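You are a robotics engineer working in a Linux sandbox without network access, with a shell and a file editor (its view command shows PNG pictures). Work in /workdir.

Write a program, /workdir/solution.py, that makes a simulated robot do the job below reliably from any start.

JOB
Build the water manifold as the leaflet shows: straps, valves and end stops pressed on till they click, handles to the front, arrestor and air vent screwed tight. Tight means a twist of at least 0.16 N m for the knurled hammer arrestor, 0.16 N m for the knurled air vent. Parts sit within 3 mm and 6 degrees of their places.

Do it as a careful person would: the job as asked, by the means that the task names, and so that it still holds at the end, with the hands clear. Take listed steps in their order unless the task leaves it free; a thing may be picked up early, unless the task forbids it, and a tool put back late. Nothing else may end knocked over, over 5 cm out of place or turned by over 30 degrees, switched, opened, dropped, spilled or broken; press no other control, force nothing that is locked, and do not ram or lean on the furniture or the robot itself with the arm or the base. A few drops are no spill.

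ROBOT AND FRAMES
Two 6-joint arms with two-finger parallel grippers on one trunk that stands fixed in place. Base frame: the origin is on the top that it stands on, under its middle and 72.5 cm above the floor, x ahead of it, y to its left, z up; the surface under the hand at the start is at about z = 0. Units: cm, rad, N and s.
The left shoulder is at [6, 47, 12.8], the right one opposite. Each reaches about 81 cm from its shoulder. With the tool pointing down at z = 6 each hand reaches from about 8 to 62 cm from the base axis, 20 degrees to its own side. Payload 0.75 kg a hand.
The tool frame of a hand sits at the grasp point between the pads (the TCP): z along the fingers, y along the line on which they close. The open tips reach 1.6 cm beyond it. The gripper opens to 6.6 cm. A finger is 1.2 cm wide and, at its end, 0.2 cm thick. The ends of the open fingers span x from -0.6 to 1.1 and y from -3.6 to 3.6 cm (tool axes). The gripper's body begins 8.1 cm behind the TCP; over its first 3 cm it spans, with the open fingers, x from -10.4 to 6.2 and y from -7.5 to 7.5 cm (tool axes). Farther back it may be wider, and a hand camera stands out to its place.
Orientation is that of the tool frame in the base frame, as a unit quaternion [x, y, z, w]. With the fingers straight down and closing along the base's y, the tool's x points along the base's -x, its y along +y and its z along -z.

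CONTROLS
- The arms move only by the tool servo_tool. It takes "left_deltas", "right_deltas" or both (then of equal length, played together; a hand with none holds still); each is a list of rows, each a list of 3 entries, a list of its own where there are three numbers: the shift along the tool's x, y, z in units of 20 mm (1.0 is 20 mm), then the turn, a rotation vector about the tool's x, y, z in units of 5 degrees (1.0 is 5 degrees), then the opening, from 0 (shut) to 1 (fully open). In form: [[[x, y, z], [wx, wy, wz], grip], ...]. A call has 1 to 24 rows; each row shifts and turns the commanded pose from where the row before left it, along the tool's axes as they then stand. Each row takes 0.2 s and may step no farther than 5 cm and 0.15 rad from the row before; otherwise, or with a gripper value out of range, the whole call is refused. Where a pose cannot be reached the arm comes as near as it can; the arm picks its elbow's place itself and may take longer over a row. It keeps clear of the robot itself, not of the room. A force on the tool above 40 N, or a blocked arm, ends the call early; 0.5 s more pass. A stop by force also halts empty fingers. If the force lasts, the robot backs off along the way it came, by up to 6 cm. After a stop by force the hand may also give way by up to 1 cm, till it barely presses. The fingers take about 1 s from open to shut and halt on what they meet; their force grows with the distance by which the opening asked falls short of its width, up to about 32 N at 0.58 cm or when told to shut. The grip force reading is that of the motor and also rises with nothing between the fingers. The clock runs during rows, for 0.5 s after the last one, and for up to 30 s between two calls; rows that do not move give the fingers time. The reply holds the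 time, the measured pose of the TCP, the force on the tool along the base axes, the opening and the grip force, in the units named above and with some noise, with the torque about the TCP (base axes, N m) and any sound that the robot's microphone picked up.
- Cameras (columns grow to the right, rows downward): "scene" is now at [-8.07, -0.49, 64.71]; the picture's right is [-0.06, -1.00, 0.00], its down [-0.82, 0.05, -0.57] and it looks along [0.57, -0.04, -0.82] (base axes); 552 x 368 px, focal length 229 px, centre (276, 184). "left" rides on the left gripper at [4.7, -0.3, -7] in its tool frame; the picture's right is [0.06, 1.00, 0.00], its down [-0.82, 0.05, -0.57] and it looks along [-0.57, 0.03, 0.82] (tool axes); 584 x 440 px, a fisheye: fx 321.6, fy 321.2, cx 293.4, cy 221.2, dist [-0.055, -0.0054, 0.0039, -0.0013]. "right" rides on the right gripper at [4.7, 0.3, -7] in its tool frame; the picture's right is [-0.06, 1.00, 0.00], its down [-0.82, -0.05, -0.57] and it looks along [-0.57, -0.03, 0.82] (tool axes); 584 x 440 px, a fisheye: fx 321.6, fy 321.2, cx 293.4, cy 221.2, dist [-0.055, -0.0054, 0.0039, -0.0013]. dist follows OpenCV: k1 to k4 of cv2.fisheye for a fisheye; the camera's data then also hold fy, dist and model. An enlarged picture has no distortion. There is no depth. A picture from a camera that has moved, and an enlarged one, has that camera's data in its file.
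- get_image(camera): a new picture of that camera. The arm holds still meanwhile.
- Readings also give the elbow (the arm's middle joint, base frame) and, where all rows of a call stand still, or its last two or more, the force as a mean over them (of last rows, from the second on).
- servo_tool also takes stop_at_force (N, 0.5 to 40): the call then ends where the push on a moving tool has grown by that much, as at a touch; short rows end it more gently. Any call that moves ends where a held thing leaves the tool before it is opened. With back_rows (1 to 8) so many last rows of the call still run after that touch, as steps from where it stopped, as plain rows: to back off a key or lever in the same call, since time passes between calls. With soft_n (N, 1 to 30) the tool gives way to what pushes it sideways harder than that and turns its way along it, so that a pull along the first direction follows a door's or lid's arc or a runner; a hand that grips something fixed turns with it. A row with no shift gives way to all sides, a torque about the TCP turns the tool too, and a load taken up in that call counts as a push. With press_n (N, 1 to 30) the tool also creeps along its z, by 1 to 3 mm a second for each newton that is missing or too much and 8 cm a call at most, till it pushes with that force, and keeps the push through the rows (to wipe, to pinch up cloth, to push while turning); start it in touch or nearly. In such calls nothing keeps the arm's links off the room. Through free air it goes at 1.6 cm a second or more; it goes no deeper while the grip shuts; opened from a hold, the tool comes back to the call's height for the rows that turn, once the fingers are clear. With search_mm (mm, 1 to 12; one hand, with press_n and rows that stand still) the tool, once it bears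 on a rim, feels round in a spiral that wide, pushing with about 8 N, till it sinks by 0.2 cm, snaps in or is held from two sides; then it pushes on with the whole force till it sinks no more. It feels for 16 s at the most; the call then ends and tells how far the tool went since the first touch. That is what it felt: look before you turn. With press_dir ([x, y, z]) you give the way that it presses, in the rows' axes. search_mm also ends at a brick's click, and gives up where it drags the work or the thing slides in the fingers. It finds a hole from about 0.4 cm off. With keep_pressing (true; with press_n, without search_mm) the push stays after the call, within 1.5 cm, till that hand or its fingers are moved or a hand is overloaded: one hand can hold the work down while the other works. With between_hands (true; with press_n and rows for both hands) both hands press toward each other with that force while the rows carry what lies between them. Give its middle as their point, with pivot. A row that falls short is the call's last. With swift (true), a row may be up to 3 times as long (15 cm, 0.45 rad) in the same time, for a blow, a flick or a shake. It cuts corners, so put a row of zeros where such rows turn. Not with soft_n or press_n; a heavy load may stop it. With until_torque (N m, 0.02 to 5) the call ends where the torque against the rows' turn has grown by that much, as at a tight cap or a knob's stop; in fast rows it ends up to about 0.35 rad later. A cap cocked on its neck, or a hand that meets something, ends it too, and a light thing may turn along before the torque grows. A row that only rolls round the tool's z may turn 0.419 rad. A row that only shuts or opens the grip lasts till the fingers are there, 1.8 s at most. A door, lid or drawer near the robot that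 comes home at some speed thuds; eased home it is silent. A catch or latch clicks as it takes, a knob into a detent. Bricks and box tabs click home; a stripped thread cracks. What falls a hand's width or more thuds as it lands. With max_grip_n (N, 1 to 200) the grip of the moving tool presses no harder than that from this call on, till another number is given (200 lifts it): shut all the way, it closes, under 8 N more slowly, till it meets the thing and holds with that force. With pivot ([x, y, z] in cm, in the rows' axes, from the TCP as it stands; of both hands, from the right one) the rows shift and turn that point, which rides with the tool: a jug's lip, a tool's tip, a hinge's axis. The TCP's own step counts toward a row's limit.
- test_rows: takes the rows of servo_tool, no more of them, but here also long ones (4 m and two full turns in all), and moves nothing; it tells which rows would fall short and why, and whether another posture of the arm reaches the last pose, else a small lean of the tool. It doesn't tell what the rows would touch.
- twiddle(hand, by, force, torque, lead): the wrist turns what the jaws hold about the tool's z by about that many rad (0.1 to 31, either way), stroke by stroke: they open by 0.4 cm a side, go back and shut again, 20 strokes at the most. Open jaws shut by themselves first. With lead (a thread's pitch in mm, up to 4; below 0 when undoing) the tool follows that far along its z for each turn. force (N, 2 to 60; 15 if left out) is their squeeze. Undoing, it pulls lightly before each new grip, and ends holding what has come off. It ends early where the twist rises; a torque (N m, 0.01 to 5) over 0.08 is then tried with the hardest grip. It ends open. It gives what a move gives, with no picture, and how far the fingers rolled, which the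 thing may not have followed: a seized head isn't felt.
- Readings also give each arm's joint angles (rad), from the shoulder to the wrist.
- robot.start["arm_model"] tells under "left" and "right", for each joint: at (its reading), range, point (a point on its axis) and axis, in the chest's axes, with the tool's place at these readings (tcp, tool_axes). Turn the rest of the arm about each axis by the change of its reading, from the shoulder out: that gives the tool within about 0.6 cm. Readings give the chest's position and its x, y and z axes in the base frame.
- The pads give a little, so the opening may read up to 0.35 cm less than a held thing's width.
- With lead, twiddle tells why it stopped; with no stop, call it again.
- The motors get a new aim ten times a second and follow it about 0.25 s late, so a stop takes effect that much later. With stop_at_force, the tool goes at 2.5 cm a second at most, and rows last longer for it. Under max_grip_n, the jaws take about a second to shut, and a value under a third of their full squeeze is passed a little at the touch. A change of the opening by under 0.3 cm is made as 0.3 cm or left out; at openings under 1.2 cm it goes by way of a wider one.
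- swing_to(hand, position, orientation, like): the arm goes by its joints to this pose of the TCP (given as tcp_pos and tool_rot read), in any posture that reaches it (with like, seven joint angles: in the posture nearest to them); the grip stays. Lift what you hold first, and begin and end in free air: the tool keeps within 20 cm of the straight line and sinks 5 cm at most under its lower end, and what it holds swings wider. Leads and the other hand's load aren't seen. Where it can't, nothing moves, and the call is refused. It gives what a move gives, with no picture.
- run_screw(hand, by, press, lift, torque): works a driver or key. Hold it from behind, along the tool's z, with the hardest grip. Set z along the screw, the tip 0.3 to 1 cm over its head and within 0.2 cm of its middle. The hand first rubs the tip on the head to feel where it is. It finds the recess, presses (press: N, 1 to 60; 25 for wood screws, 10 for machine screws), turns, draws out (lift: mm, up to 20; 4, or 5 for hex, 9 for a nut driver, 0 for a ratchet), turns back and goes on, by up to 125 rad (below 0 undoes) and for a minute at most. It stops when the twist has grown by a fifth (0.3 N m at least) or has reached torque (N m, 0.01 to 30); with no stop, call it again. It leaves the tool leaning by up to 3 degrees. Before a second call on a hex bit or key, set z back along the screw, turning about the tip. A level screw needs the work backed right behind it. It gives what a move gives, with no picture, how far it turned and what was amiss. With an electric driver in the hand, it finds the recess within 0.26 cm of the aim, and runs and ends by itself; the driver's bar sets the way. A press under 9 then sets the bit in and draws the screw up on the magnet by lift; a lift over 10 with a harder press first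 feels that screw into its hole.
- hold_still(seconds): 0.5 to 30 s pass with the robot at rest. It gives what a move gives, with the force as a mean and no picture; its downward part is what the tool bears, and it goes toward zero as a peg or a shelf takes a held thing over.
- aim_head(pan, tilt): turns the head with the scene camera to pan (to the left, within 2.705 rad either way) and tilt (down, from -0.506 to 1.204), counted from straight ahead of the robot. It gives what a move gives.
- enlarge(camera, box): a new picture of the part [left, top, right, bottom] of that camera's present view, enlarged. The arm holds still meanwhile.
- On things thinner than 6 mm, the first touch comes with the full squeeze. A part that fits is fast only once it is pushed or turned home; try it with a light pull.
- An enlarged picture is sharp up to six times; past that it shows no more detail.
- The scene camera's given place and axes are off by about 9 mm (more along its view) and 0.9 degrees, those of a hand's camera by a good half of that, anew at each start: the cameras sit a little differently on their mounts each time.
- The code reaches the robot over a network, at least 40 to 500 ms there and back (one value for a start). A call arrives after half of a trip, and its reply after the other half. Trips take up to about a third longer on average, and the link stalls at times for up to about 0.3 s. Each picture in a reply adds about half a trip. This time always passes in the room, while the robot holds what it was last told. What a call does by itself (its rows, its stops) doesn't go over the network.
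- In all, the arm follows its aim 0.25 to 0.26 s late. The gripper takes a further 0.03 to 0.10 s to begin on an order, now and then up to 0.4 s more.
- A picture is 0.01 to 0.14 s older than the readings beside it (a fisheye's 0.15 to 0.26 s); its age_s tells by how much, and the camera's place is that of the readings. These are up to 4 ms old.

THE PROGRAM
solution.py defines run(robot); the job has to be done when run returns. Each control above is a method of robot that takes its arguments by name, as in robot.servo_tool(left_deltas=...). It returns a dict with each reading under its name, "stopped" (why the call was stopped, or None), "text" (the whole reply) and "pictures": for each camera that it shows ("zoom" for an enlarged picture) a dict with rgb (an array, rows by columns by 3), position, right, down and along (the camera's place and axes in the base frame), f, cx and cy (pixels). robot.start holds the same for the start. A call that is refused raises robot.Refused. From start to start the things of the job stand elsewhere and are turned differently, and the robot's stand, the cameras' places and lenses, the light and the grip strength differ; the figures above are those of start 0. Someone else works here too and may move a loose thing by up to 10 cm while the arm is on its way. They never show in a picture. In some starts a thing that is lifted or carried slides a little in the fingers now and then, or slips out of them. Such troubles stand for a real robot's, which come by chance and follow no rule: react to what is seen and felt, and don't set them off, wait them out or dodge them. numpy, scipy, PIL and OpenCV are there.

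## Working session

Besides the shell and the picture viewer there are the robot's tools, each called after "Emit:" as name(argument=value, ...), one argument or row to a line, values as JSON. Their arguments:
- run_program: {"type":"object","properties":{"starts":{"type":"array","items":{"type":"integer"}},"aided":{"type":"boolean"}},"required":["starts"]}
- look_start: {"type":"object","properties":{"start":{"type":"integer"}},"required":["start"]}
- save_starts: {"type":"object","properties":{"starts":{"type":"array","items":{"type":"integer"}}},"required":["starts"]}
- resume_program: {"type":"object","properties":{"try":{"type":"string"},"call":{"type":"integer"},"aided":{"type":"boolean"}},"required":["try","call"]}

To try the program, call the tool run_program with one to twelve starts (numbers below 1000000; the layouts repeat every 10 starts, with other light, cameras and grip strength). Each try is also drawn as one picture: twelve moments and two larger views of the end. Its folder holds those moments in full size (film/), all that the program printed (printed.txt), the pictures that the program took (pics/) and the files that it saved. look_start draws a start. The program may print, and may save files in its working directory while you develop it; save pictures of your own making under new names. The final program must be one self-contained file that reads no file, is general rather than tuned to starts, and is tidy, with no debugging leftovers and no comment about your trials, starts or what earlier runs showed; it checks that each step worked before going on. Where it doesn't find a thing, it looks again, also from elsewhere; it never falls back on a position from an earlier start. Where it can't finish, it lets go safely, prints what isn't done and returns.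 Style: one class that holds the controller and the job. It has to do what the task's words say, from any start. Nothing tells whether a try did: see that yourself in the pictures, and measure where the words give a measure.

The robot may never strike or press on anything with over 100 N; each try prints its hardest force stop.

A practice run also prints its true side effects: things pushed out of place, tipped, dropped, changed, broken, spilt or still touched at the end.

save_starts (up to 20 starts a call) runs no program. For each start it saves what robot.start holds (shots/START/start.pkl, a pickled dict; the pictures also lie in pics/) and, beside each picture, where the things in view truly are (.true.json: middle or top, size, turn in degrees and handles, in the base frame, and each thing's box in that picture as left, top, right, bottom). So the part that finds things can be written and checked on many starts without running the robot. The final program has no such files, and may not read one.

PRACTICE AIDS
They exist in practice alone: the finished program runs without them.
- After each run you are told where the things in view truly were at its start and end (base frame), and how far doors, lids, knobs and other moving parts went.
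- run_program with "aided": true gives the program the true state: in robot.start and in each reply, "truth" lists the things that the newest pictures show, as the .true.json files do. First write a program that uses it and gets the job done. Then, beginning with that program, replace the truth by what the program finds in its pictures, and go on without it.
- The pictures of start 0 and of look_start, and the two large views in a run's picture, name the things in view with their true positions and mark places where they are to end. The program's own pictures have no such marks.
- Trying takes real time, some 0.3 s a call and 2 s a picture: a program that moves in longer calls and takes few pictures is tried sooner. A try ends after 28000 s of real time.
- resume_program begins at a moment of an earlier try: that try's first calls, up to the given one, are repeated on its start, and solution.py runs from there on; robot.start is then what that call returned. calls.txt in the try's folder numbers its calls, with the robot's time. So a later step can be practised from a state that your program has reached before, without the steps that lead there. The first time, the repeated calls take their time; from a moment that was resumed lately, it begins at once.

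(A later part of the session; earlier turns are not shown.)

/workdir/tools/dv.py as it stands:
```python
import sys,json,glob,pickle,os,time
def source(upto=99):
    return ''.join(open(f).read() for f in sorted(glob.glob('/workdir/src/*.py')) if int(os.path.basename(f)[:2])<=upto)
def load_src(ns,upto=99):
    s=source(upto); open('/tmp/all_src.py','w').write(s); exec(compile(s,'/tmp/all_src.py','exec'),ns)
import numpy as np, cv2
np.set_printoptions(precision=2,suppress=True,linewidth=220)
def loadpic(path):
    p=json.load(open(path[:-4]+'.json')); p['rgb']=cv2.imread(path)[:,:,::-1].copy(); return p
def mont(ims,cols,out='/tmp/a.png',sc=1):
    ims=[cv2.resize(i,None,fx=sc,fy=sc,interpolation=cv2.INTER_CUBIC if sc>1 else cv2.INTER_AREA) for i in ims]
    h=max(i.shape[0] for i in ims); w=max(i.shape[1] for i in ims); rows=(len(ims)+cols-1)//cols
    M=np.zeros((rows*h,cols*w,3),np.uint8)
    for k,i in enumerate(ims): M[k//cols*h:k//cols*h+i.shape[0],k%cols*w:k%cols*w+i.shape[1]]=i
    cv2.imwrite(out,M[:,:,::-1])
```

View /workdir/runs/040_start197/film.png

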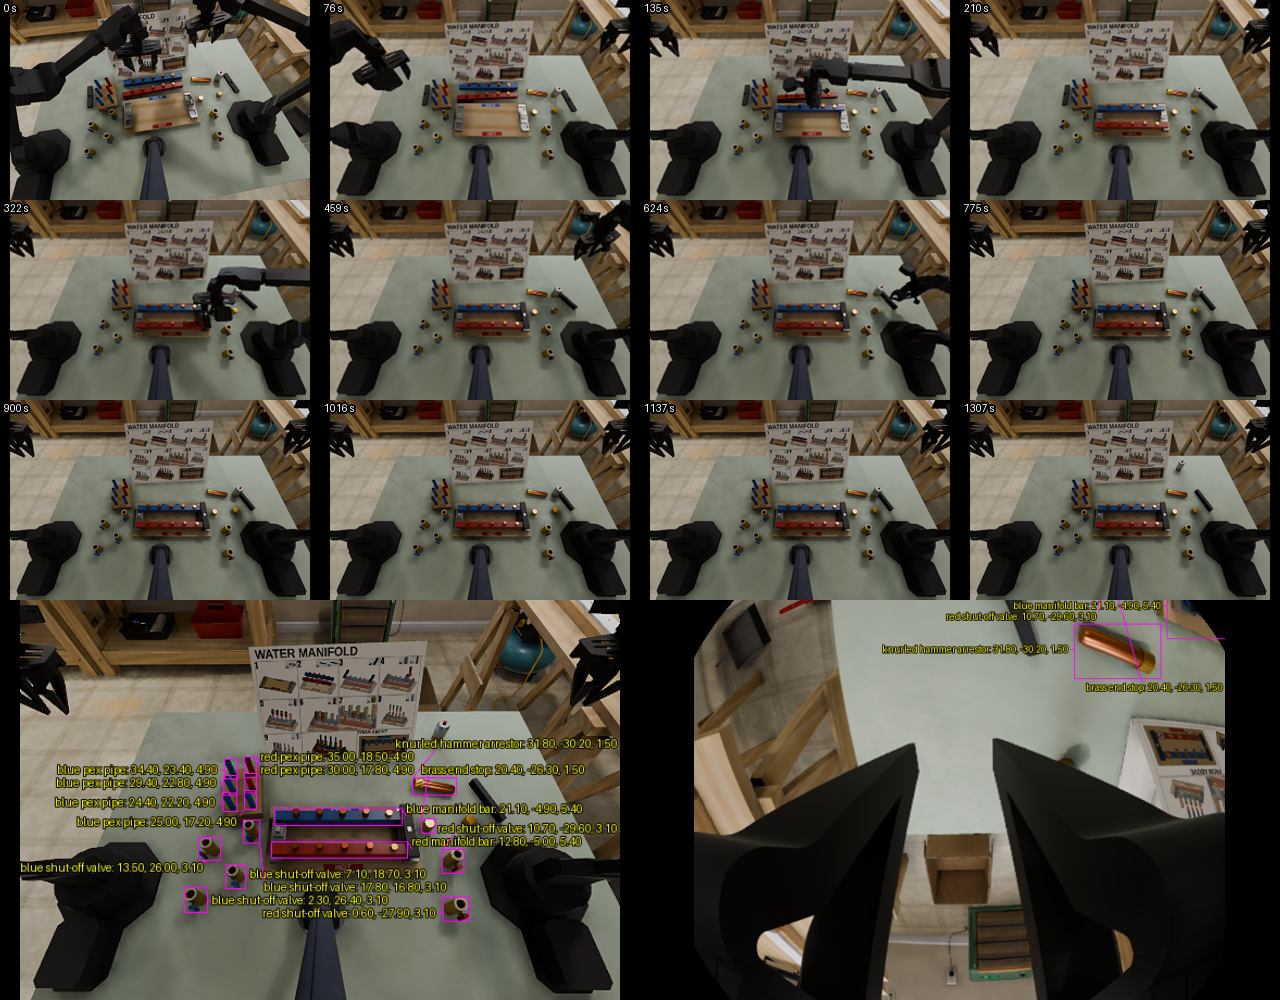

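```bash
cd /workdir && ls runs/040_start197 | tr '\n' ' ' | cut -c1-3000; cut -c1-200 runs/040_start197/log.txt | sed -n '150,330p' | grep -E "PICK|found|SETBACK|>|failed"; cat tools/mont.py
```

```text
calls.txt cp_01_25.pkl cp_02_55.pkl cp_03_81.pkl cp_03_93.pkl cp_04_166.pkl cp_04_170.pkl cp_04_188.pkl cp_04_211.pkl ex_0109.pkl ex_0109_0.jpg ex_0109_1.jpg ex_0109_2.jpg ex_0186.pkl ex_0186_0.jpg ex_0186_1.jpg ex_0186_2.jpg ex_0203.pkl ex_0203_0.jpg ex_0203_1.jpg ex_0203_2.jpg ex_0236.pkl ex_0236_0.jpg ex_0236_1.jpg ex_0236_2.jpg ex_0253.pkl ex_0253_0.jpg ex_0253_1.jpg ex_0253_2.jpg ex_0276.pkl ex_0276_0.jpg ex_0276_1.jpg ex_0276_2.jpg ex_0297.pkl ex_0297_0.jpg ex_0297_1.jpg ex_0297_2.jpg ex_0322.pkl ex_0322_0.jpg ex_0322_1.jpg ex_0322_2.jpg ex_0342.pkl ex_0342_0.jpg ex_0342_1.jpg ex_0342_2.jpg ex_0363.pkl ex_0363_0.jpg ex_0363_1.jpg ex_0363_2.jpg ex_0384.pkl ex_0384_0.jpg ex_0384_1.jpg ex_0384_2.jpg ex_0404.pkl ex_0404_0.jpg ex_0404_1.jpg ex_0404_2.jpg ex_0427.pkl ex_0427_0.jpg ex_0427_1.jpg ex_0427_2.jpg ex_0448.pkl ex_0448_0.jpg ex_0448_1.jpg ex_0448_2.jpg ex_0468.pkl ex_0468_0.jpg ex_0468_1.jpg ex_0468_2.jpg film film.png log.txt ov_0010_scene.jpg ov_0012_left.jpg ov_0014_left.jpg ov_0017_right.jpg ov_0019_right.jpg ov_0021_right.jpg ov_0025_left.jpg ov_0029_right.jpg ov_0031_right.jpg ov_0039_right.jpg ov_0041_right.jpg ov_0043_right.jpg ov_0055_right.jpg ov_0057_right.jpg ov_0059_right.jpg ov_0065_right.jpg ov_0067_right.jpg ov_0069_right.jpg ov_0081_right.jpg ov_0084_right.jpg ov_0086_right.jpg ov_0091_right.jpg ov_0101_scene.jpg ov_0103_right.jpg ov_0106_right.jpg ov_0109_right.jpg ov_0113_left.jpg ov_0115_left.jpg ov_0119_left.jpg ov_0121_left.jpg ov_0123_left.jpg ov_0131_left.jpg ov_0134_right.jpg ov_0136_right.jpg ov_0140_right.jpg ov_0142_right.jpg ov_0144_right.jpg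 ov_0151_right.jpg ov_0153_right.jpg ov_0166_right.jpg ov_0170_right.jpg ov_0178_scene.jpg ov_0180_right.jpg ov_0183_right.jpg ov_0186_right.jpg ov_0188_right.jpg ov_0195_scene.jpg ov_0197_right.jpg ov_0200_right.jpg ov_0203_right.jpg ov_0205_right.jpg ov_0207_right.jpg ov_0219_scene.jpg ov_0221_right.jpg ov_0228_scene.jpg ov_0230_right.jpg ov_0233_right.jpg ov_0236_right.jpg ov_0238_right.jpg ov_0245_scene.jpg ov_0247_right.jpg ov_0250_right.jpg ov_0253_right.jpg ov_0255_right.jpg ov_0257_right.jpg ov_0268_scene.jpg ov_0270_right.jpg ov_0273_right.jpg ov_0276_right.jpg ov_0278_right.jpg ov_0280_right.jpg ov_0289_scene.jpg ov_0291_right.jpg ov_0294_right.jpg ov_0297_right.jpg ov_0301_right.jpg ov_0303_right.jpg ov_0314_scene.jpg ov_0316_right.jpg ov_0319_right.jpg ov_0322_right.jpg ov_0326_right.jpg ov_0334_scene.jpg ov_0336_right.jpg ov_0339_right.jpg ov_0342_right.jpg ov_0344_right.jpg ov_0346_right.jpg ov_0355_scene.jpg ov_0357_right.jpg ov_0360_right.jpg ov_0363_right.jpg ov_0365_right.jpg ov_0367_right.jpg ov_0376_scene.jpg ov_0378_right.jpg ov_0381_right.jpg ov_0384_right.jpg ov_0388_right.jpg ov_0396_scene.jpg ov_0398_right.jpg ov_0401_right.jpg ov_0404_right.jpg ov_0406_right.jpg ov_0408_right.jpg ov_0419_scene.jpg ov_0421_right.jpg ov_0424_right.jpg ov_0427_right.jpg ov_0429_right.jpg ov_0431_right.jpg ov_0440_scene.jpg ov_0442_right.jpg ov_0445_right.jpg ov_0448
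[238 577s]   failed look [0.35]
[238 577s] SETBACK the strap is not where it was thought to be
[253 611s]   found strap [28.35 -45.57 0.68] up 1.0 yaw 23
[253 611s] PICK strap [28.35 -45.57 0.68] right cost 2.08 tilt 20 h (0, 0, 1.5) w 2.38 gap 1.8 hid 0  to [32.00 -12.00 0.00]
[260 633s] SETBACK the grip missed the strap
[276 668s]   found strap [28.25 -45.30 0.68] up 1.0 yaw 24
[276 668s] PICK strap [28.25 -45.30 0.68] right cost 2.29 tilt -20 h (-3, 0, 1.5) w 2.38 gap 1.8 hid 0  to [32.00 -12.00 0.00]
[281 689s] SETBACK the grip missed the strap
[297 724s]   found strap [28.15 -44.96 0.68] up 1.0 yaw 23
[297 724s]   found vent [31.84 -40.95 3.57] up 1.0 yaw 0
[297 724s] PICK strap [28.15 -44.96 0.68] right cost 2.37 tilt 10 h (-3, 0, 1.5) w 2.38 gap 1.8 hid 0  to [32.00 -12.00 0.00]
[305 764s] SETBACK the grip missed the strap
[322 805s]   found strap [28.15 -44.69 0.68] up 1.0 yaw 20
[322 805s] PICK strap [28.15 -44.69 0.68] right cost 2.82 tilt -0 h (0, 0, 1.5) w 2.38 gap 1.8 hid 0  to [32.00 -12.00 0.00]
[326 831s]   failed look [0.38]
[326 831s] SETBACK the strap is not where it was thought to be
[342 871s]   found strap [28.14 -44.70 0.68] up 1.0 yaw 20
[342 871s] PICK strap [28.14 -44.70 0.68] right cost 3.02 tilt 10 h (0, 0, 1.5) w 2.38 gap 1.8 hid 0  to [32.00 -12.00 0.00]
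[347 894s] SETBACK the grip missed the strap
[363 929s]   found strap [28.10 -44.32 0.69] up 1.0 yaw 20
[363 929s] PICK strap [28.10 -44.32 0.69] right cost 3.29 tilt -20 h (-3, 0, 1.5) w 2.38 gap 1.8 hid 0  to [32.00 -12.00 0.00]
[368 950s] SETBACK the grip missed the strap
[384 984s]   found strap [28.03 -44.05 0.68] up 1.0 yaw 19
[384 984s] PICK strap [28.03 -44.05 0.68] right cost 4.06 tilt -0 h (0, 0, 1.5) w 2.38 gap 1.8 hid 0  to [32.00 -12.00 0.00]
[388 1006s]   failed look [0.39]
[388 1006s] SETBACK the strap is not where it was thought to be
[404 1045s]   found strap [28.03 -44.04 0.69] up 1.0 yaw 19
[404 1045s] PICK strap [28.03 -44.04 0.69] right cost 4.29 tilt -20 h (-3, 0, 1.5) w 2.38 gap 1.8 hid 0  to [32.00 -12.00 0.00]
[411 1069s] SETBACK the grip missed the strap
[419 1075s]   found vent [31.46 -39.97 3.57] up 1.0 yaw 0
[427 1106s]   found strap [27.81 -43.80 0.59] up 0.9 yaw 19
[427 1106s]   found vent [31.37 -39.96 3.57] up 1.0 yaw 27
[427 1106s] PICK strap [27.81 -43.80 0.59] right cost 3.40 tilt -0 h (-5.5, 0, 1.5) w 2.38 gap 1.8 hid 0  to [32.00 -12.00 0.00]
[432 1131s]   > servo_tool stopped in row 2 (right hand): the force on the tool passed its limit at 47 N (the readings are from after the stop); the commanded pose is now the measured one  
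[433 1132s] SETBACK the arm was stopped on its way
[448 1166s]   found strap [27.77 -43.81 0.79] up 1.0 yaw 18
[448 1166s] PICK strap [27.77 -43.81 0.79] right cost 2.94 tilt 30 h (-5.5, 0, 1.5) w 2.38 gap 1.8 hid 0  to [32.00 -12.00 0.00]
[452 1189s]   failed look [0.25]
[452 1189s] SETBACK the strap is not where it was thought to be
[468 1228s]   found strap [27.96 -43.72 0.68] up 1.0 yaw 18
[468 1228s] PICK vent [31.40 -39.98 3.57] right cost 0.09 tilt 20 h (0, 0, 4.6) w 3.56 gap 1.8 hid 1  to [50.00 -36.00 0.00]
[488 1284s] PICK strap [27.88 -43.62 0.68] right cost 2.61 tilt -20 h (5.5, 0, 1.5) w 2.38 gap 1.8 hid 0  to [32.00 -12.00 0.00]
[495 1300s] SETBACK the grip missed the strap
import sys,cv2,numpy as np
# usage: mont.py out cols scale files...
out=sys.argv[1]; cols=int(sys.argv[2]); sc=float(sys.argv[3]); fs=sys.argv[4:]
ims=[cv2.imread(f) for f in fs]
ims=[cv2.resize(i,None,fx=sc,fy=sc,interpolation=cv2.INTER_CUBIC if sc>1 else cv2.INTER_AREA) for i in ims]
h=max(i.shape[0] for i in ims); w=max(i.shape[1] for i in ims)
rows=(len(ims)+cols-1)//cols
M=np.zeros((rows*h,cols*w,3),np.uint8)
for k,(i,f) in enumerate(zip(ims,fs)):
    i=i.copy(); cv2.putText(i,f.split('/')[-1][:-4],(3,12),0,0.4,(0,255,255),1)
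    M[k//cols*h:k//cols*h+i.shape[0],k%cols*w:k%cols*w+i.shape[1]]=i
cv2.imwrite(out,M)
```

```bash
cd /workdir && R=runs/040_start197; python3 tools/mont.py /tmp/m1.png 3 0.9 $R/ov_0086_right.jpg $R/ov_0170_right.jpg $R/ov_0255_right.jpg $R/ov_0257_right.jpg $R/ex_0253_0.jpg $R/ex_0253_1.jpg; ls $R/pics | head -5; ls $R/pics | wc -l
```

```text
000_left.json
000_left.png
000_right.json
000_right.png
000_scene.json
398
```

View /tmp/m1.png

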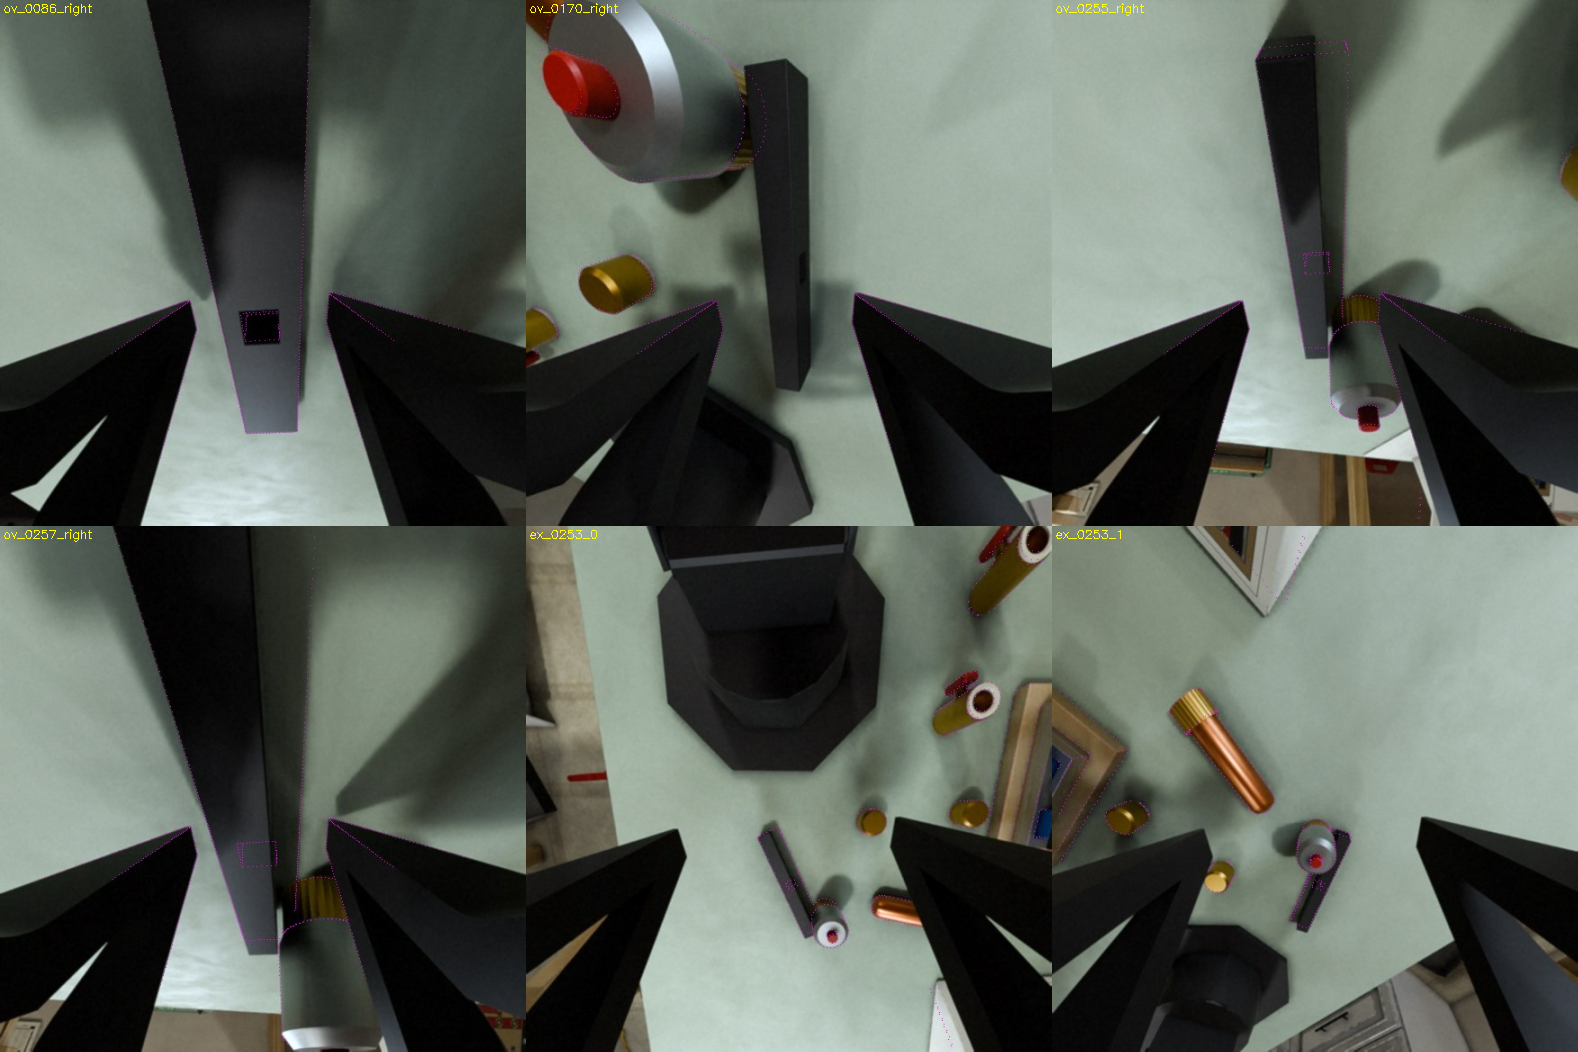

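```bash
cd /workdir; cut -c1-210 runs/040_start191/log.txt | grep -E "FILL|SETBACK|PICK|PUT|TURN|INSPECT|forget|found|left the tool|DONE|push" | awk '/FILL 7/{f=1} f' | head -170
```

```text
[291 679s] FILL 7 blue valve
[291 679s] PICK blue valve [18.87 20.37 3.10] left cost 1.55 tilt 20 h (0, 0, 5.85) w 2.68 gap 1.8 hid 0  to [31.07 -9.74 5.57]
[301 716s]   > servo_tool stopped in row 5 (left hand): the held thing left the tool; the commanded pose is now the measured one  
[302 717s] SETBACK the arm was stopped on its way
[302 717s]   forget blue valve [22.41 11.35 14.06] 170/0.66
[310 724s]   found blue valve [12.66 12.38 1.18] up 0.0 yaw 160
[310 724s]   forget blue valve [12.66 12.39 1.18] 58/0.62
[310 724s] INSPECT [12.66 12.39 1.18] left 3
[317 752s]   found blue valve [12.67 12.40 1.18] up 0.0 yaw 160
[317 752s] FILL 7 blue valve
[317 752s] PICK blue valve [25.20 22.50 3.10] left cost 1.58 tilt 20 h (0, 0, 5.85) w 2.68 gap 1.8 hid 0  to [31.02 -9.76 5.58]
[324 789s]   > servo_tool stopped in row 6 (left hand): the held thing left the tool; the commanded pose is now the measured one  
[325 790s] SETBACK the arm was stopped on its way
[325 790s]   forget blue valve [25.08 22.62 6.94] 176/0.69
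[333 798s]   found blue valve [21.25 23.31 1.98] up 0.0 yaw 86
[333 798s]   forget blue valve [21.24 23.30 1.98] 31/0.81
[333 798s] INSPECT [21.24 23.30 1.98] left 3
[340 827s]   found blue valve [21.24 23.30 1.98] up 0.0 yaw 86
[340 827s] FILL 7 blue valve
[340 827s] PICK blue valve [11.29 16.23 3.10] left cost 1.86 tilt 30 h (0, 0, 5.85) w 2.68 gap 1.8 hid 0  to [31.03 -9.76 5.59]
[357 887s]   push 22 went [0.04 0.29 -0.83 1.15 0.38 -0.11] F [1.8, -3.6, 19.8] T [-0.13, -0.13, 0.01] w 2.61 q [-1.05 0.65 1.05 -0.37 0.97 0.62]
[358 890s]   push 26 went [-0.00 0.09 -0.48 0.45 0.21 -0.05] F [0.7, -0.9, 22.6] T [-0.25, -0.27, 0.08] w 2.63 q [-1.05 0.66 1.05 -0.37 0.97 0.62]
[362 895s] DONE blue valve misfit 0.06 [0.01 -0.03 -0.03 -0.12 -0.09 0.56] 116/0.71
[362 895s] FILL 8 blue valve
[362 895s] PICK blue valve [12.66 12.41 1.18] left cost 3.75 tilt 55 h (0, 0, 5.85) w 2.68 gap 1.8 hid 1  to [14.00 18.00 0.00]
[370 936s] PUT DOWN blue valve
[385 966s] PICK blue valve [14.56 17.62 3.10] left cost 0.41 tilt 20 h (0, 0, 4.5) w 2.68 gap 1.8 hid 0  to [30.98 -4.41 5.59]
[404 1017s]   push 22 went [0.03 0.07 -0.49 0.36 0.27 0.18] F [1.6, -2.1, 18.2] T [-0.12, 0.02, -0.05] w 2.57 q [-1.20 0.65 1.05 0.22 1.21 -1.03]
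[405 1019s]   push 26 went [0.03 -0.02 -0.05 0.03 -0.10 0.01] F [0.8, -3.3, 23.7] T [0.01, -0.07, 0.05] w 2.57 q [-1.20 0.65 1.05 0.23 1.21 -1.03]
[406 1022s]   push 29 went [-0.13 0.03 -0.82 0.74 0.44 0.19] F [0.0, 0.1, 24.3] T [-0.11, -0.1, -0.05] w 2.57 q [-1.20 0.67 1.05 0.22 1.21 -1.03]
[407 1024s]   push 31 went [0.00 0.00 -0.07 0.23 0.05 -0.03] F [-1.5, 2.7, 27.6] T [-0.16, -0.12, -0.09] w 2.59 q [-1.20 0.67 1.05 0.22 1.21 -1.03]
[408 1026s]   push 31 went [-0.11 -0.00 -0.57 0.53 0.28 -0.05] F [0.2, -0.9, 24.6] T [-0.08, -0.12, -0.11] w 2.63 q [-1.20 0.68 1.05 0.22 1.21 -1.03]
[412 1032s] SETBACK the blue valve is not home
[419 1040s] FILL 8 blue valve
[430 1069s]   push 22 went [-0.04 -0.09 -0.28 -0.18 0.10 -0.01] F [0.2, 0.2, 20.6] T [0.29, 0.08, -0.02] w 2.57 q [1.05 0.50 1.28 -0.04 1.34 1.57]
[431 1071s]   push 26 went [0.03 -0.02 -0.12 0.06 -0.16 0.03] F [-0.1, 1.0, 26.7] T [0.12, 0.1, -0.03] w 2.57 q [1.05 0.50 1.29 -0.04 1.34 1.57]
[432 1074s]   push 29 went [0.00 -0.00 -0.00 -0.05 -0.08 0.06] F [-2.5, -0.4, 29.0] T [0.13, 0.13, 0.04] w 2.57 q [1.05 0.50 1.29 -0.04 1.34 1.57]
[433 1076s]   push 31 went [-0.00 -0.00 -0.02 -0.01 0.01 -0.11] F [0.0, 1.0, 31.2] T [0.12, 0.27, -0.02] w 2.57 q [1.05 0.50 1.29 -0.04 1.34 1.57]
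[434 1078s]   push 31 went [-0.00 0.00 -0.01 -0.05 -0.07 0.06] F [-0.5, 2.1, 31.5] T [0.03, 0.29, 0.04] w 2.57 q [1.05 0.50 1.29 -0.05 1.34 1.57]
[438 1084s] SETBACK the blue valve is not home
[445 1091s] FILL 8 blue valve
[445 1091s] TURN OVER blue valve
[445 1091s] PICK blue valve [30.34 -4.52 8.65] right cost 0.63 tilt 20 h (0, 0, 5.85) w 2.68 gap 1.8 hid 0  to [44.00 -6.00 0.00]
[454 1134s] PUT DOWN blue valve
[464 1153s] PICK blue valve [43.52 -5.83 3.10] left cost 2.04 tilt -50 h (0, 0, 5.85) w 2.68 gap 1.8 hid 0  to [44.00 -9.10 1.35]
[473 1186s] PUT DOWN blue valve
[490 1219s] PICK blue valve [45.15 -6.39 1.18] right cost 3.04 tilt -45 h (0, 0, 5.85) w 2.68 gap 1.8 hid 0  to [44.00 -6.00 0.00]
[498 1256s] PUT DOWN blue valve
[511 1283s] PICK blue valve [43.81 -6.04 3.10] right cost 0.30 tilt -0 h (0, 0, 4.5) w 2.68 gap 1.8 hid 0  to [30.99 -4.38 5.60]
[532 1334s]   push 22 went [0.02 0.02 -0.06 0.04 0.02 -0.03] F [-0.7, -2.2, 21.9] T [0.05, -0.03, -0.01] w 2.56 q [1.05 0.51 1.28 -0.02 1.35 0.57]
[533 1336s]   push 26 went [-0.01 -0.03 -0.08 -0.16 0.09 -0.00] F [-1.3, -2.2, 26.2] T [-0.02, 0.08, 0.01] w 2.56 q [1.05 0.51 1.28 -0.02 1.35 0.57]
[537 1342s] DONE blue valve misfit 0.09 [0.01 -0.02 -0.07 -0.32 0.16 -0.12] 136/0.58
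[537 1342s] FILL 9 blue valve
[537 1342s] PICK blue valve [14.76 27.95 1.18] left cost 3.53 tilt 90 h (0, 0, 5.85) w 2.68 gap 1.8 hid 1  to [10.59 29.44 1.34]
[546 1394s] PUT DOWN blue valve
[558 1417s] PICK blue valve [13.39 31.01 1.17] left cost 3.16 tilt -45 h (0, 0, 5.85) w 2.68 gap 1.8 hid 0  to [14.00 30.00 0.00]
[566 1445s] PUT DOWN blue valve
[578 1468s] PICK blue valve [13.60 29.40 3.10] left cost 0.69 tilt -0 h (0, 0, 4.5) w 2.68 gap 1.8 hid 0  to [30.91 1.05 5.61]
[594 1506s]   push 22 went [0.02 -0.00 -0.24 0.23 0.11 0.01] F [-0.8, 2.2, 20.1] T [-0.01, -0.09, -0.06] w 2.61 q [-1.06 0.61 1.08 -0.06 1.41 -0.56]
[595 1508s]   push 26 went [-0.02 -0.01 -0.27 0.43 0.13 -0.06] F [-0.7, -0.1, 24.8] T [0.1, 0.01, -0.1] w 2.57 q [-1.06 0.62 1.07 -0.06 1.41 -0.56]
[599 1514s] DONE blue valve misfit 0.13 [0.02 0.02 -0.09 -0.18 0.44 0.34] 113/0.61
[599 1514s] FILL 10 blue valve
[599 1514s] PICK blue valve [21.22 23.35 1.99] left cost 0.25 tilt -90 h (0, 0, 4.5) w 2.68 gap 1.8 hid 0  to [13.79 20.89 2.64]
[607 1561s] PUT DOWN blue valve
[619 1582s] PICK blue valve [14.03 23.88 1.98] left cost 2.03 tilt -50 h (0, 0, 4.5) w 2.68 gap 1.8 hid 0  to [14.00 24.00 0.00]
[627 1605s] PUT DOWN blue valve
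[641 1631s] PICK blue valve [14.46 23.92 3.10] left cost 0.30 tilt -0 h (0, 0, 4.5) w 2.68 gap 1.8 hid 0  to [30.84 6.42 5.59]
[660 1672s]   push 22 went [-0.12 0.15 -0.84 0.75 0.32 -0.11] F [0.3, -1.6, 15.5] T [0.02, -0.01, 0.04] w 2.61 q [-1.00 0.43 1.39 -0.08 1.27 -0.50]
[661 1674s]   push 26 went [-0.03 0.00 -0.33 0.03 0.02 -0.19] F [3.1, -3.1, 23.9] T [0.17, -0.09, 0.02] w 2.56 q [-1.00 0.43 1.40 -0.08 1.26 -0.49]
[662 1676s]   push 29 went [0.02 -0.03 -0.26 -0.14 -0.24 -0.09] F [1.6, -3.4, 27.6] T [0.16, -0.16, 0.07] w 2.57 q [-1.00 0.43 1.40 -0.07 1.25 -0.49]
[663 1679s]   push 31 went [-0.00 -0.00 -0.05 0.02 0.01 -0.00] F [2.7, -3.2, 32.9] T [0.29, 0.06, 0.1] w 2.57 q [-1.00 0.43 1.40 -0.07 1.25 -0.49]
[664 1681s]   push 31 went [0.02 0.03 -0.05 -0.00 -0.01 0.03] F [2.1, -2.4, 30.0] T [0.23, 0.08, 0.08] w 2.57 q [-1.00 0.43 1.41 -0.07 1.25 -0.49]
[668 1687s] SETBACK the blue valve is not home
[675 1694s] FILL 10 blue valve
[684 1720s]   push 22 went [-0.03 -0.03 -0.12 0.11 0.03 -0.02] F [1.7, -3.0, 24.7] T [0.11, -0.03, -0.01] w 2.57 q [-1.11 0.31 1.62 0.24 0.98 -1.03]
[685 1722s]   push 26 went [-0.00 -0.00 -0.03 -0.02 -0.03 -0.05] F [0.9, -1.3, 25.5] T [0.05, -0.07, 0.03] w 2.57 q [-1.11 0.31 1.62 0.24 0.98 -1.03]
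[686 1725s]   push 29 went [-0.04 0.00 -0.58 0.34 0.24 -0.02] F [1.0, -3.3, 24.7] T [0.03, -0.08, 0.03] w 2.57 q [-1.11 0.32 1.63 0.24 0.97 -1.03]
[687 1727s]   push 31 went [0.01 0.00 -0.16 0.03 0.04 -0.14] F [0.0, -1.4, 29.9] T [0.06, -0.07, 0.06] w 2.57 q [-1.11 0.32 1.63 0.24 0.97 -1.03]
[688 1729s]   push 31 went [-0.09 -0.01 -0.68 0.60 0.45 -0.02] F [2.3, -2.6, 23.8] T [-0.03, -0.12, -0.05] w 2.61 q [-1.11 0.33 1.63 0.23 0.97 -1.03]
[692 1735s] SETBACK the blue valve is not home
[699 1742s] FILL 10 blue valve
[699 1742s] TURN OVER blue valve
[699 1742s] PICK blue valve [30.16 6.48 8.62] left cost 0.42 tilt 20 h (0, 0, 5.4) w 2.68 gap 1.8 hid 0  to [44.00 3.00 0.00]
[708 1781s] PUT DOWN blue valve
[719 1802s] PICK blue valve [43.60 3.57 3.10] right cost 0.41 tilt -50 h (0, 0, 4.5) w 2.68 gap 1.8 hid 0  to [45.55 5.68 2.63]
[730 1857s] PUT DOWN blue valve
[741 1876s] SETBACK no hand can get at the blue valve
[748 1913s] FILL 10 blue valve
[748 1913s] SETBACK no hand can get at the blue valve
[753 1913s] FILL 10 blue valve
[753 1913s] SETBACK no hand can get at the blue valve
[758 1913s] FILL 10 blue valve
[758 1913s] SETBACK no hand can get at the blue valve
[763 1913s] FILL 10 blue valve
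[763 1913s] SETBACK no hand can get at the blue valve
[768 1913s] FILL 10 blue valve
[768 1913s] SETBACK no hand can get at the blue valve
[773 1913s] FILL 10 blue valve
[773 1913s] SETBACK no hand can get at the blue valve
[778 1913s] FILL 10 blue valve
[778 1913s] SETBACK no hand can get at the blue valve
[783 1913s] FILL 10 blue valve
[783 1913s] SETBACK no hand can get at the blue valve
[788 1913s] FILL 10 blue valve
[788 1913s] SETBACK no hand can get at the blue valve
[793 1913s] FILL 10 blue valve
[793 1913s] SETBACK no hand can get at the blue valve
[798 1913s] FILL 10 blue valve
[798 1913s] SETBACK no hand can get at the blue valve
[803 1913s] FILL 10 blue valve
[803 1913s] PICK blue valve [44.09 3.16 3.10] left cost 4.27 tilt -130 h (0, 0, 0.8) w 2.68 gap 1.8 hid 0  to [44.26 -6.14 1.33]
[813 2334s] PUT DOWN blue valve
[829 2367s] PICK blue valve [45.73 -8.83 1.70] right cost 2.50 tilt 50 h (0, 0, 5.85) w 2.68 gap 1.8 hid 0  to [44.00 -9.00 0.00]
[838 2400s] PUT DOWN blue valve
[851 2430s] PICK blue valve [43.55 -9.32 3.10] right cost 0.74 tilt 20 h (0, 0, 5.85) w 2.68 gap 1.8 hid 0  to [30.79 6.47 5.57]
[874 2482s]   push 22 went [-0.08 -0.00 -0.20 -0.32 0.16 -0.20] F [-0.7, 1.4, 21.6] T [0.26, -0.01, 0.02] w 2.56 q [1.19 0.62 1.06 -0.17 1.12 0.42]
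[878 2487s] DONE blue valve misfit 0.06 [-0.01 -0.02 -0.02 -0.09 -0.26 -0.51] 119/0.73
[878 2487s] FILL 11 red valve
[878 2487s] PICK red valve [22.83 -27.86 3.09] right cost 1.02 tilt -10 h (0, 0, 4.5) w 2.68 gap 1.8 hid 0  to [22.42 6.40 5.56]
[895 2534s]   push 22 went [-0.00 -0.00 -0.19 -0.10 0.03 0.03] F [-0.7, -0.2, 23.8] T [-0.03, 0.11, -0.05] w 2.61 q [1.19 0.72 0.90 0.20 1.45 1.72]
[899 2539s] DONE red valve misfit 0.08 [0.01 -0.02 0.03 -0.26 -0.00 0.84] 85/0.80
[899 2539s] FILL 12 red valve
[899 2539s] PICK red valve [10.72 -24.93 3.09] right cost 0.67 tilt -10 h (0, 0, 4.5) w 2.68 gap 1.8 hid 0  to [22.43 1.01 5.58]
[918 2583s]   push 22 went [0.04 0.02 -0.23 0.01 0.01 -0.22] F [0.1, 0.3, 22.9] T [0.07, 0.06, -0.04] w 2.57 q [1.18 0.57 1.17 0.14 1.41 1.41]
[922 2589s] DONE red valve misfit 0.08 [-0.01 0.00 -0.03 -0.06 0.51 0.53] 120/0.78
[922 2589s] FILL 13 end stop
[922 2589s] PICK end stop [30.56 -28.23 1.49] right cost 0.42 tilt 20 h (0, 0, 2.4) w 2.66 gap 1.8 hid 0  to [22.48 -4.38 5.59]
[938 2636s]   push 22 went [-0.03 -0.07 -0.13 -0.32 0.04 -0.19] F [1.2, 1.6, 22.7] T [0.06, 0.08, 0.01] w 2.54 q [1.19 0.20 1.85 0.02 0.73 -0.15]
[942 2642s] DONE end stop misfit 0.15 [0.01 -0.02 0.13 -0.21 0.46 -0.00] 52/0.79
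[942 2642s] FILL 14 end stop
[942 2642s] PICK end stop [35.87 -29.21 1.49] right cost 0.57 tilt -0 h (0, 0, 1.8) w 2.66 gap 1.8 hid 0  to [22.52 -9.78 5.56]
[962 2691s]   push 22 went [-0.01 -0.08 -0.29 -0.33 0.14 -0.14] F [1.0, 1.2, 19.0] T [-0.02, -0.03, -0.05] w 2.52 q [1.16 0.25 1.76 -0.03 1.12 -0.42]
[966 2696s] DONE end stop misfit 0.03 [0.02 -0.02 0.01 -0.13 -0.32 0.00] 53/0.66
[966 2696s] FILL 15 blue pipe
[966 2696s] PICK blue pipe [35.31 21.58 4.92] left cost 0.41 tilt 30 h (0, 0, 5.5) w 1.54 gap 1.8 hid 1  to [30.98 -9.80 9.57]
[999 2774s]   push 12 went [-0.01 0.03 -0.38 0.36 0.09 -0.10] F [1.7, -2.0, 12.3] T [-0.15, -0.07, -0.02] w 1.42 q [-1.16 0.61 1.00 0.00 0.96 -0.17]
[1000 2776s]   push 12 went [-0.05 0.09 -0.37 0.59 0.25 0.01] F [-1.4, 3.4, 12.9] T [-0.06, -0.08, 0.0] w 1.42 q [-1.16 0.61 1.00 0.00 0.97 -0.17]
[1004 2781s] DONE blue pipe misfit 0.11 [-0.01 -0.01 0.05 0.48 -0.22 0.00] 61/0.86
[1004 2781s] FILL 16 blue pipe
[1004 2781s] PICK blue pipe [34.88 26.61 4.91] left cost 0.07 tilt 20 h (0, 0, 5.5) w 1.54 gap 1.8 hid 1  to [30.83 -4.39 9.59]
[1023 2826s]   push 12 went [-0.00 0.06 -0.49 0.50 0.23 0.02] F [-1.6, 1.5, 11.7] T [-0.18, -0.13, 0.0] w 1.42 q [-1.11 0.54 1.07 -0.05 1.17 -0.11]
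[1024 2828s]   push 12 went [0.02 -0.02 -0.01 -0.03 -0.02 0.01] F [-0.3, 0.0, 16.7] T [0.11, 0.01, -0.01] w 1.42 q [-1.11 0.54 1.07 -0.04 1.17 -0.11]
[1028 2834s] DONE blue pipe misfit 0.02 [-0.01 0.00 0.00 0.12 0.15 -0.00] 68/0.86
[1028 2834s] FILL 17 blue pipe
[1028 2834s] PICK blue pipe [39.92 27.05 4.93] left cost 0.08 tilt 20 h (0, 0, 5.5) w 1.54 gap 1.8 hid 1  to [30.79 0.98 9.58]
[1044 2874s]   push 12 went [-0.00 -0.00 -0.21 0.26 0.14 -0.00] F [0.0, 0.4, 12.7] T [-0.06, -0.1, -0.02] w 1.42 q [-1.06 0.34 1.40 -0.06 1.02 -0.05]
[1045 2877s]   push 12 went [0.00 -0.00 0.00 0.01 0.01 0.00] F [0.0, -0.2, 14.5] T [0.05, -0.03, -0.04] w 1.42 q [-1.06 0.34 1.40 -0.06 1.02 -0.05]
[1049 2882s] DONE blue pipe misfit 0.05 [-0.01 -0.01 0.00 0.22 0.23 0.00] 61/0.85
[1049 2882s] FILL 18 blue pipe
[1049 2882s] PICK blue pipe [44.98 27.35 4.93] left cost 0.06 tilt 20 h (0, 0, 5.5) w 1.54 gap 1.8 hid 1  to [30.70 6.43 9.58]
[1070 2930s]   push 12 went [-0.01 0.04 -0.04 0.08 0.05 0.01] F [-1.1, -0.7, 12.0] T [-0.1, -0.13, 0.02] w 1.42 q [-0.99 0.19 1.62 -0.10 0.96 0.02]
[1071 2932s]   push 12 went [-0.00 0.00 -0.01 0.01 0.01 -0.00] F [0.3, -0.9, 14.6] T [0.02, -0.08, 0.01] w 1.42 q [-0.99 0.19 1.62 -0.10 0.96 0.02]
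[1075 2938s] DONE blue pipe misfit 0.04 [-0.01 -0.01 -0.01 0.14 0.19 0.00] 60/0.86
[1075 2938s] FILL 19 red pipe
[1075 2938s] PICK red pipe [40.38 22.02 4.95] left cost 0.08 tilt 20 h (0, 0, 5.5) w 1.54 gap 1.8 hid 1  to [22.37 0.98 9.56]
[1092 2979s]   push 12 went [0.02 0.07 -0.51 0.71 0.19 -0.13] F [1.3, -0.5, 11.9] T [-0.04, -0.02, -0.01] w 1.42 q [-1.19 0.24 1.54 -0.12 1.00 0.10]
[1093 2981s]   push 12 went [-0.06 0.09 -0.05 0.39 0.07 -0.39] F [-0.9, 1.0, 15.0] T [-0.14, -0.13, 0.0] w 1.42 q [-1.19 0.24 1.54 -0.12 1.01 0.11]
[1097 2987s] DONE red pipe misfit 0.04 [-0.01 0.01 -0.00 0.28 0.19 0.00] 61/0.77
[1097 2987s] FILL 20 red pipe
[1097 2987s] PICK red pipe [45.38 22.30 4.92] left cost 0.11 tilt 20 h (0, 0, 5.5) w 1.54 gap 1.8 hid 1  to [22.39 6.41 9.57]
[1116 3032s]   push 12 went [-0.00 0.01 -0.04 0.05 0.02 0.00] F [-0.5, 1.6, 14.0] T [-0.14, -0.17, 0.0] w 1.42 q [-1.14 0.07 1.78 -0.14 0.92 0.15]
[1117 3034s]   push 12 went [-0.00 0.00 -0.00 -0.03 0.09 0.06] F [0.1, 0.0, 15.3] T [0.0, -0.08, -0.05] w 1.42 q [-1.14 0.07 1.78 -0.15 0.92 0.15]
[1121 3040s] DONE red pipe misfit 0.07 [-0.00 -0.02 0.04 0.19 0.07 0.00] 53/0.81
```

```bash
cd /workdir && R=runs/040_start197; grep -n "enlarge" $R/calls.txt | sed -n '1,3p'; ls $R/pics | sed -n '60,110p' | tr '\n' ' '; cat tools/off.py; cat tools/ex.py
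```

```text
7:7 11.9 s enlarge
8:8 12.3 s enlarge
9:9 12.8 s enlarge
120_scene.png 121_zoom.json 121_zoom.png 122_zoom.json 122_zoom.png 123_zoom.json 123_zoom.png 124_zoom.json 124_zoom.png 126_zoom.json 126_zoom.png 130_zoom.json 130_zoom.png 134_zoom.json 134_zoom.png 139_zoom.json 139_zoom.png 141_zoom.json 141_zoom.png 146_zoom.json 146_zoom.png 148_zoom.json 148_zoom.png 150_zoom.json 150_zoom.png 159_zoom.json 159_zoom.png 163_zoom.json 163_zoom.png 165_zoom.json 165_zoom.png 169_zoom.json 169_zoom.png 171_zoom.json 171_zoom.png 174_zoom.json 174_zoom.png 181_zoom.json 181_zoom.png 183_zoom.json 183_zoom.png 198_zoom.json 198_zoom.png 203_zoom.json 203_zoom.png 207_scene.json 207_scene.png 208_zoom.json 208_zoom.png 209_zoom.json 209_zoom.png """offline access to a checkpoint: from off import *; s=load('runs/../cp_x.pkl')"""
import sys; sys.path.insert(0,'/workdir/tools')
from dv import *
_s=source().split('\ndef run(robot)')[0]+open('/workdir/tools/devclass.py').read(); open('/tmp/all_src.py','w').write(_s)
exec(compile(_s,'/tmp/all_src.py','exec'),globals())
def load(path):
    s=Dev.restore(Record(start={}),base64.b64encode(zlib.compress(open(path,'rb').read())))
    for p in s.parts: p.__dict__.setdefault('misses',0); p.__dict__.setdefault('confirmed',True)
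    s.__dict__.setdefault('mishaps',[])
    return s
def stream(path):
    out=[]
    with open(path,'rb') as f:
        while True:
            try: out.append(pickle.load(f))
            except EOFError: return out
"""ex.py files: run the free search on saved views"""
import sys; sys.path.insert(0,'/workdir/tools')
from off import *
def case(f,verbose=False):
    D=pickle.load(open(f,'rb')); views=[]
    for d in D['views']:
        v=Record(**d); v.rgb=cv2.imdecode(d['rgb'],-1).astype(np.float32)/200; v.tone=tones(v.rgb); views.append(v)
    things=[(KINDS[n].solid,at) for n,at,_ in D['parts']]; names=[n for n in D['missing'] if n.split()[-1] in HANDLING]
    standing=[(KINDS[n].solid,at) for n,at,l in D['parts'] if l and HANDLING[n.split()[-1]].slim]
    C=[make_canvas(v,v.robot+things) for v in views]; possible=lambda p: np.linalg.norm((p-D['spot'])[...,:2],axis=-1)<17; t=time.time()
    mid=lambda n,at: ls(apply(at,KINDS[n].solid.bounds.mean(0)))+' z '+ls(at[:3,2])+' x '+ls(at[:3,0])
    if verbose:
        for n in set(names):
            for at,sure in candidates(C,KINDS[n],2,possible): print('    ',n,mid(n,at),f'gain {gain_of(C,KINDS[n].solid,at):.1f} sure {sure:.2f}')
    t=time.time(); found=search(C,names,possible,standing)
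    print(f,names,f'{time.time()-t:.0f}s',*[f'\n  -> {n} {mid(n,at)}' for n,at in found],flush=True)
    ims=[]
    for v in views:
        im=overlay(v,[(KINDS[n].solid,at) for n,at in found]+things+v.robot,list(range(len(found))),3,(0,255,0)) if found else np.clip(v.rgb*1.25,0,255).astype(np.uint8)
        c=project(v,apply(found[0][1],KINDS[found[0][0]].solid.bounds.mean(0)) if found else D['spot']); r=190 if 'bar' in names[0] else 95
        im=cv2.getRectSubPix(im,(2*r,2*r),tuple(map(float,c))); ims.append(cv2.resize(im,(380,380),interpolation=cv2.INTER_NEAREST))
    return ims+[ims[0]*0]*(3-len(ims))
if __name__=='__main__':
    os.chdir('/workdir'); v='-v' in sys.argv; F=[a for a in sys.argv[1:] if a.endswith('.pkl')]; out=([a for a in sys.argv[1:] if a.endswith('.png')] or ['/tmp/a.png'])[0]
    mont([im for f in F for im in case(f,v)],3 if len(F)<5 else 6,out,1 if len(F)<5 else 0.75)
```

```bash
cd /workdir && cut -c1-220 runs/040_start191/log.txt | awk '/^\[719 /{f=1} f' | head -24; R=runs/040_start197; python3 - <<'EOF'
import cv2,numpy as np,glob
R='/workdir/runs/040_start197/'
fs=sorted(glob.glob(R+'ov_0[2-4]*_right.jpg'))
pick=['ov_0188_right.jpg','ov_0205_right.jpg','ov_0221_right.jpg','ov_0238_right.jpg','ov_0326_right.jpg','ov_0388_right.jpg','ov_0452_right.jpg','ov_0207_right.jpg']
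ims=[]
for p in pick:
    im=cv2.imread(R+p)
    if im is None: continue
    im=(255*(im/255.0)**0.55).astype(np.uint8); im=cv2.resize(im,(420,420)); cv2.putText(im,p,(3,12),0,0.4,(0,255,255),1); ims.append(im)
while len(ims)%4: ims.append(ims[0]*0)
cv2.imwrite('/tmp/m1.png',np.vstack([np.hstack(ims[i:i+4]) for i in range(0,len(ims),4)]))
EOF
```

```text
[719 1802s]   look blue_valve 123/0.79  | poor 
[719 1802s] PICK blue valve [43.60 3.57 3.10] right cost 0.41 tilt -50 h (0, 0, 4.5) w 2.68 gap 1.8 hid 0  to [45.55 5.68 2.63]
[722 1843s]   look blue_valve 108/0.66  | poor 
[722 1843s]   handle sd 0.9 
[724 1847s]   look blue_valve 198/0.53  | poor 
[727 1853s]   settled 3 [-0.12 -0.07 -0.04 -0.27 0.32 0.17]
[730 1857s]   look  load 185/0.73 slid [0.03 -0.19 -0.07 -5.87 1.05 -0.38] | poor 
[730 1857s]   in hand [-0.03 0.21 0.00 6.05 -1.55 0.41] w 2.57 grip 32.9
[730 1857s] PUT DOWN blue valve
[732 1860s]   look  load 188/0.73  | poor 
[734 1864s]   look  load 186/0.70  | poor 
[735 1867s]   settled 1 [-0.02 0.04 0.01 0.08 0.03 0.05]
[737 1870s]   press 3  went [0.08 0.19 -0.44 0.61 -0.06 -0.09] over -5.52 F [-1.9, -2.1, 4.1] w 2.57
[741 1876s]   look blue_valve 114/0.49 moved [0.35 -0.61 -0.00 -0.00 -0.00 0.64]  | poor blue_valve:114/0.49
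[741 1876s] SETBACK no hand can get at the blue valve
[748 1913s] SURVEY 3s missing [] poor 
[748 1913s] FILL 10 blue valve
[748 1913s] SETBACK no hand can get at the blue valve
[753 1913s] SURVEY 3s missing [] poor 
[753 1913s] FILL 10 blue valve
[753 1913s] SETBACK no hand can get at the blue valve
[758 1913s] SURVEY 3s missing [] poor 
[758 1913s] FILL 10 blue valve
[758 1913s] SETBACK no hand can get at the blue valve
```

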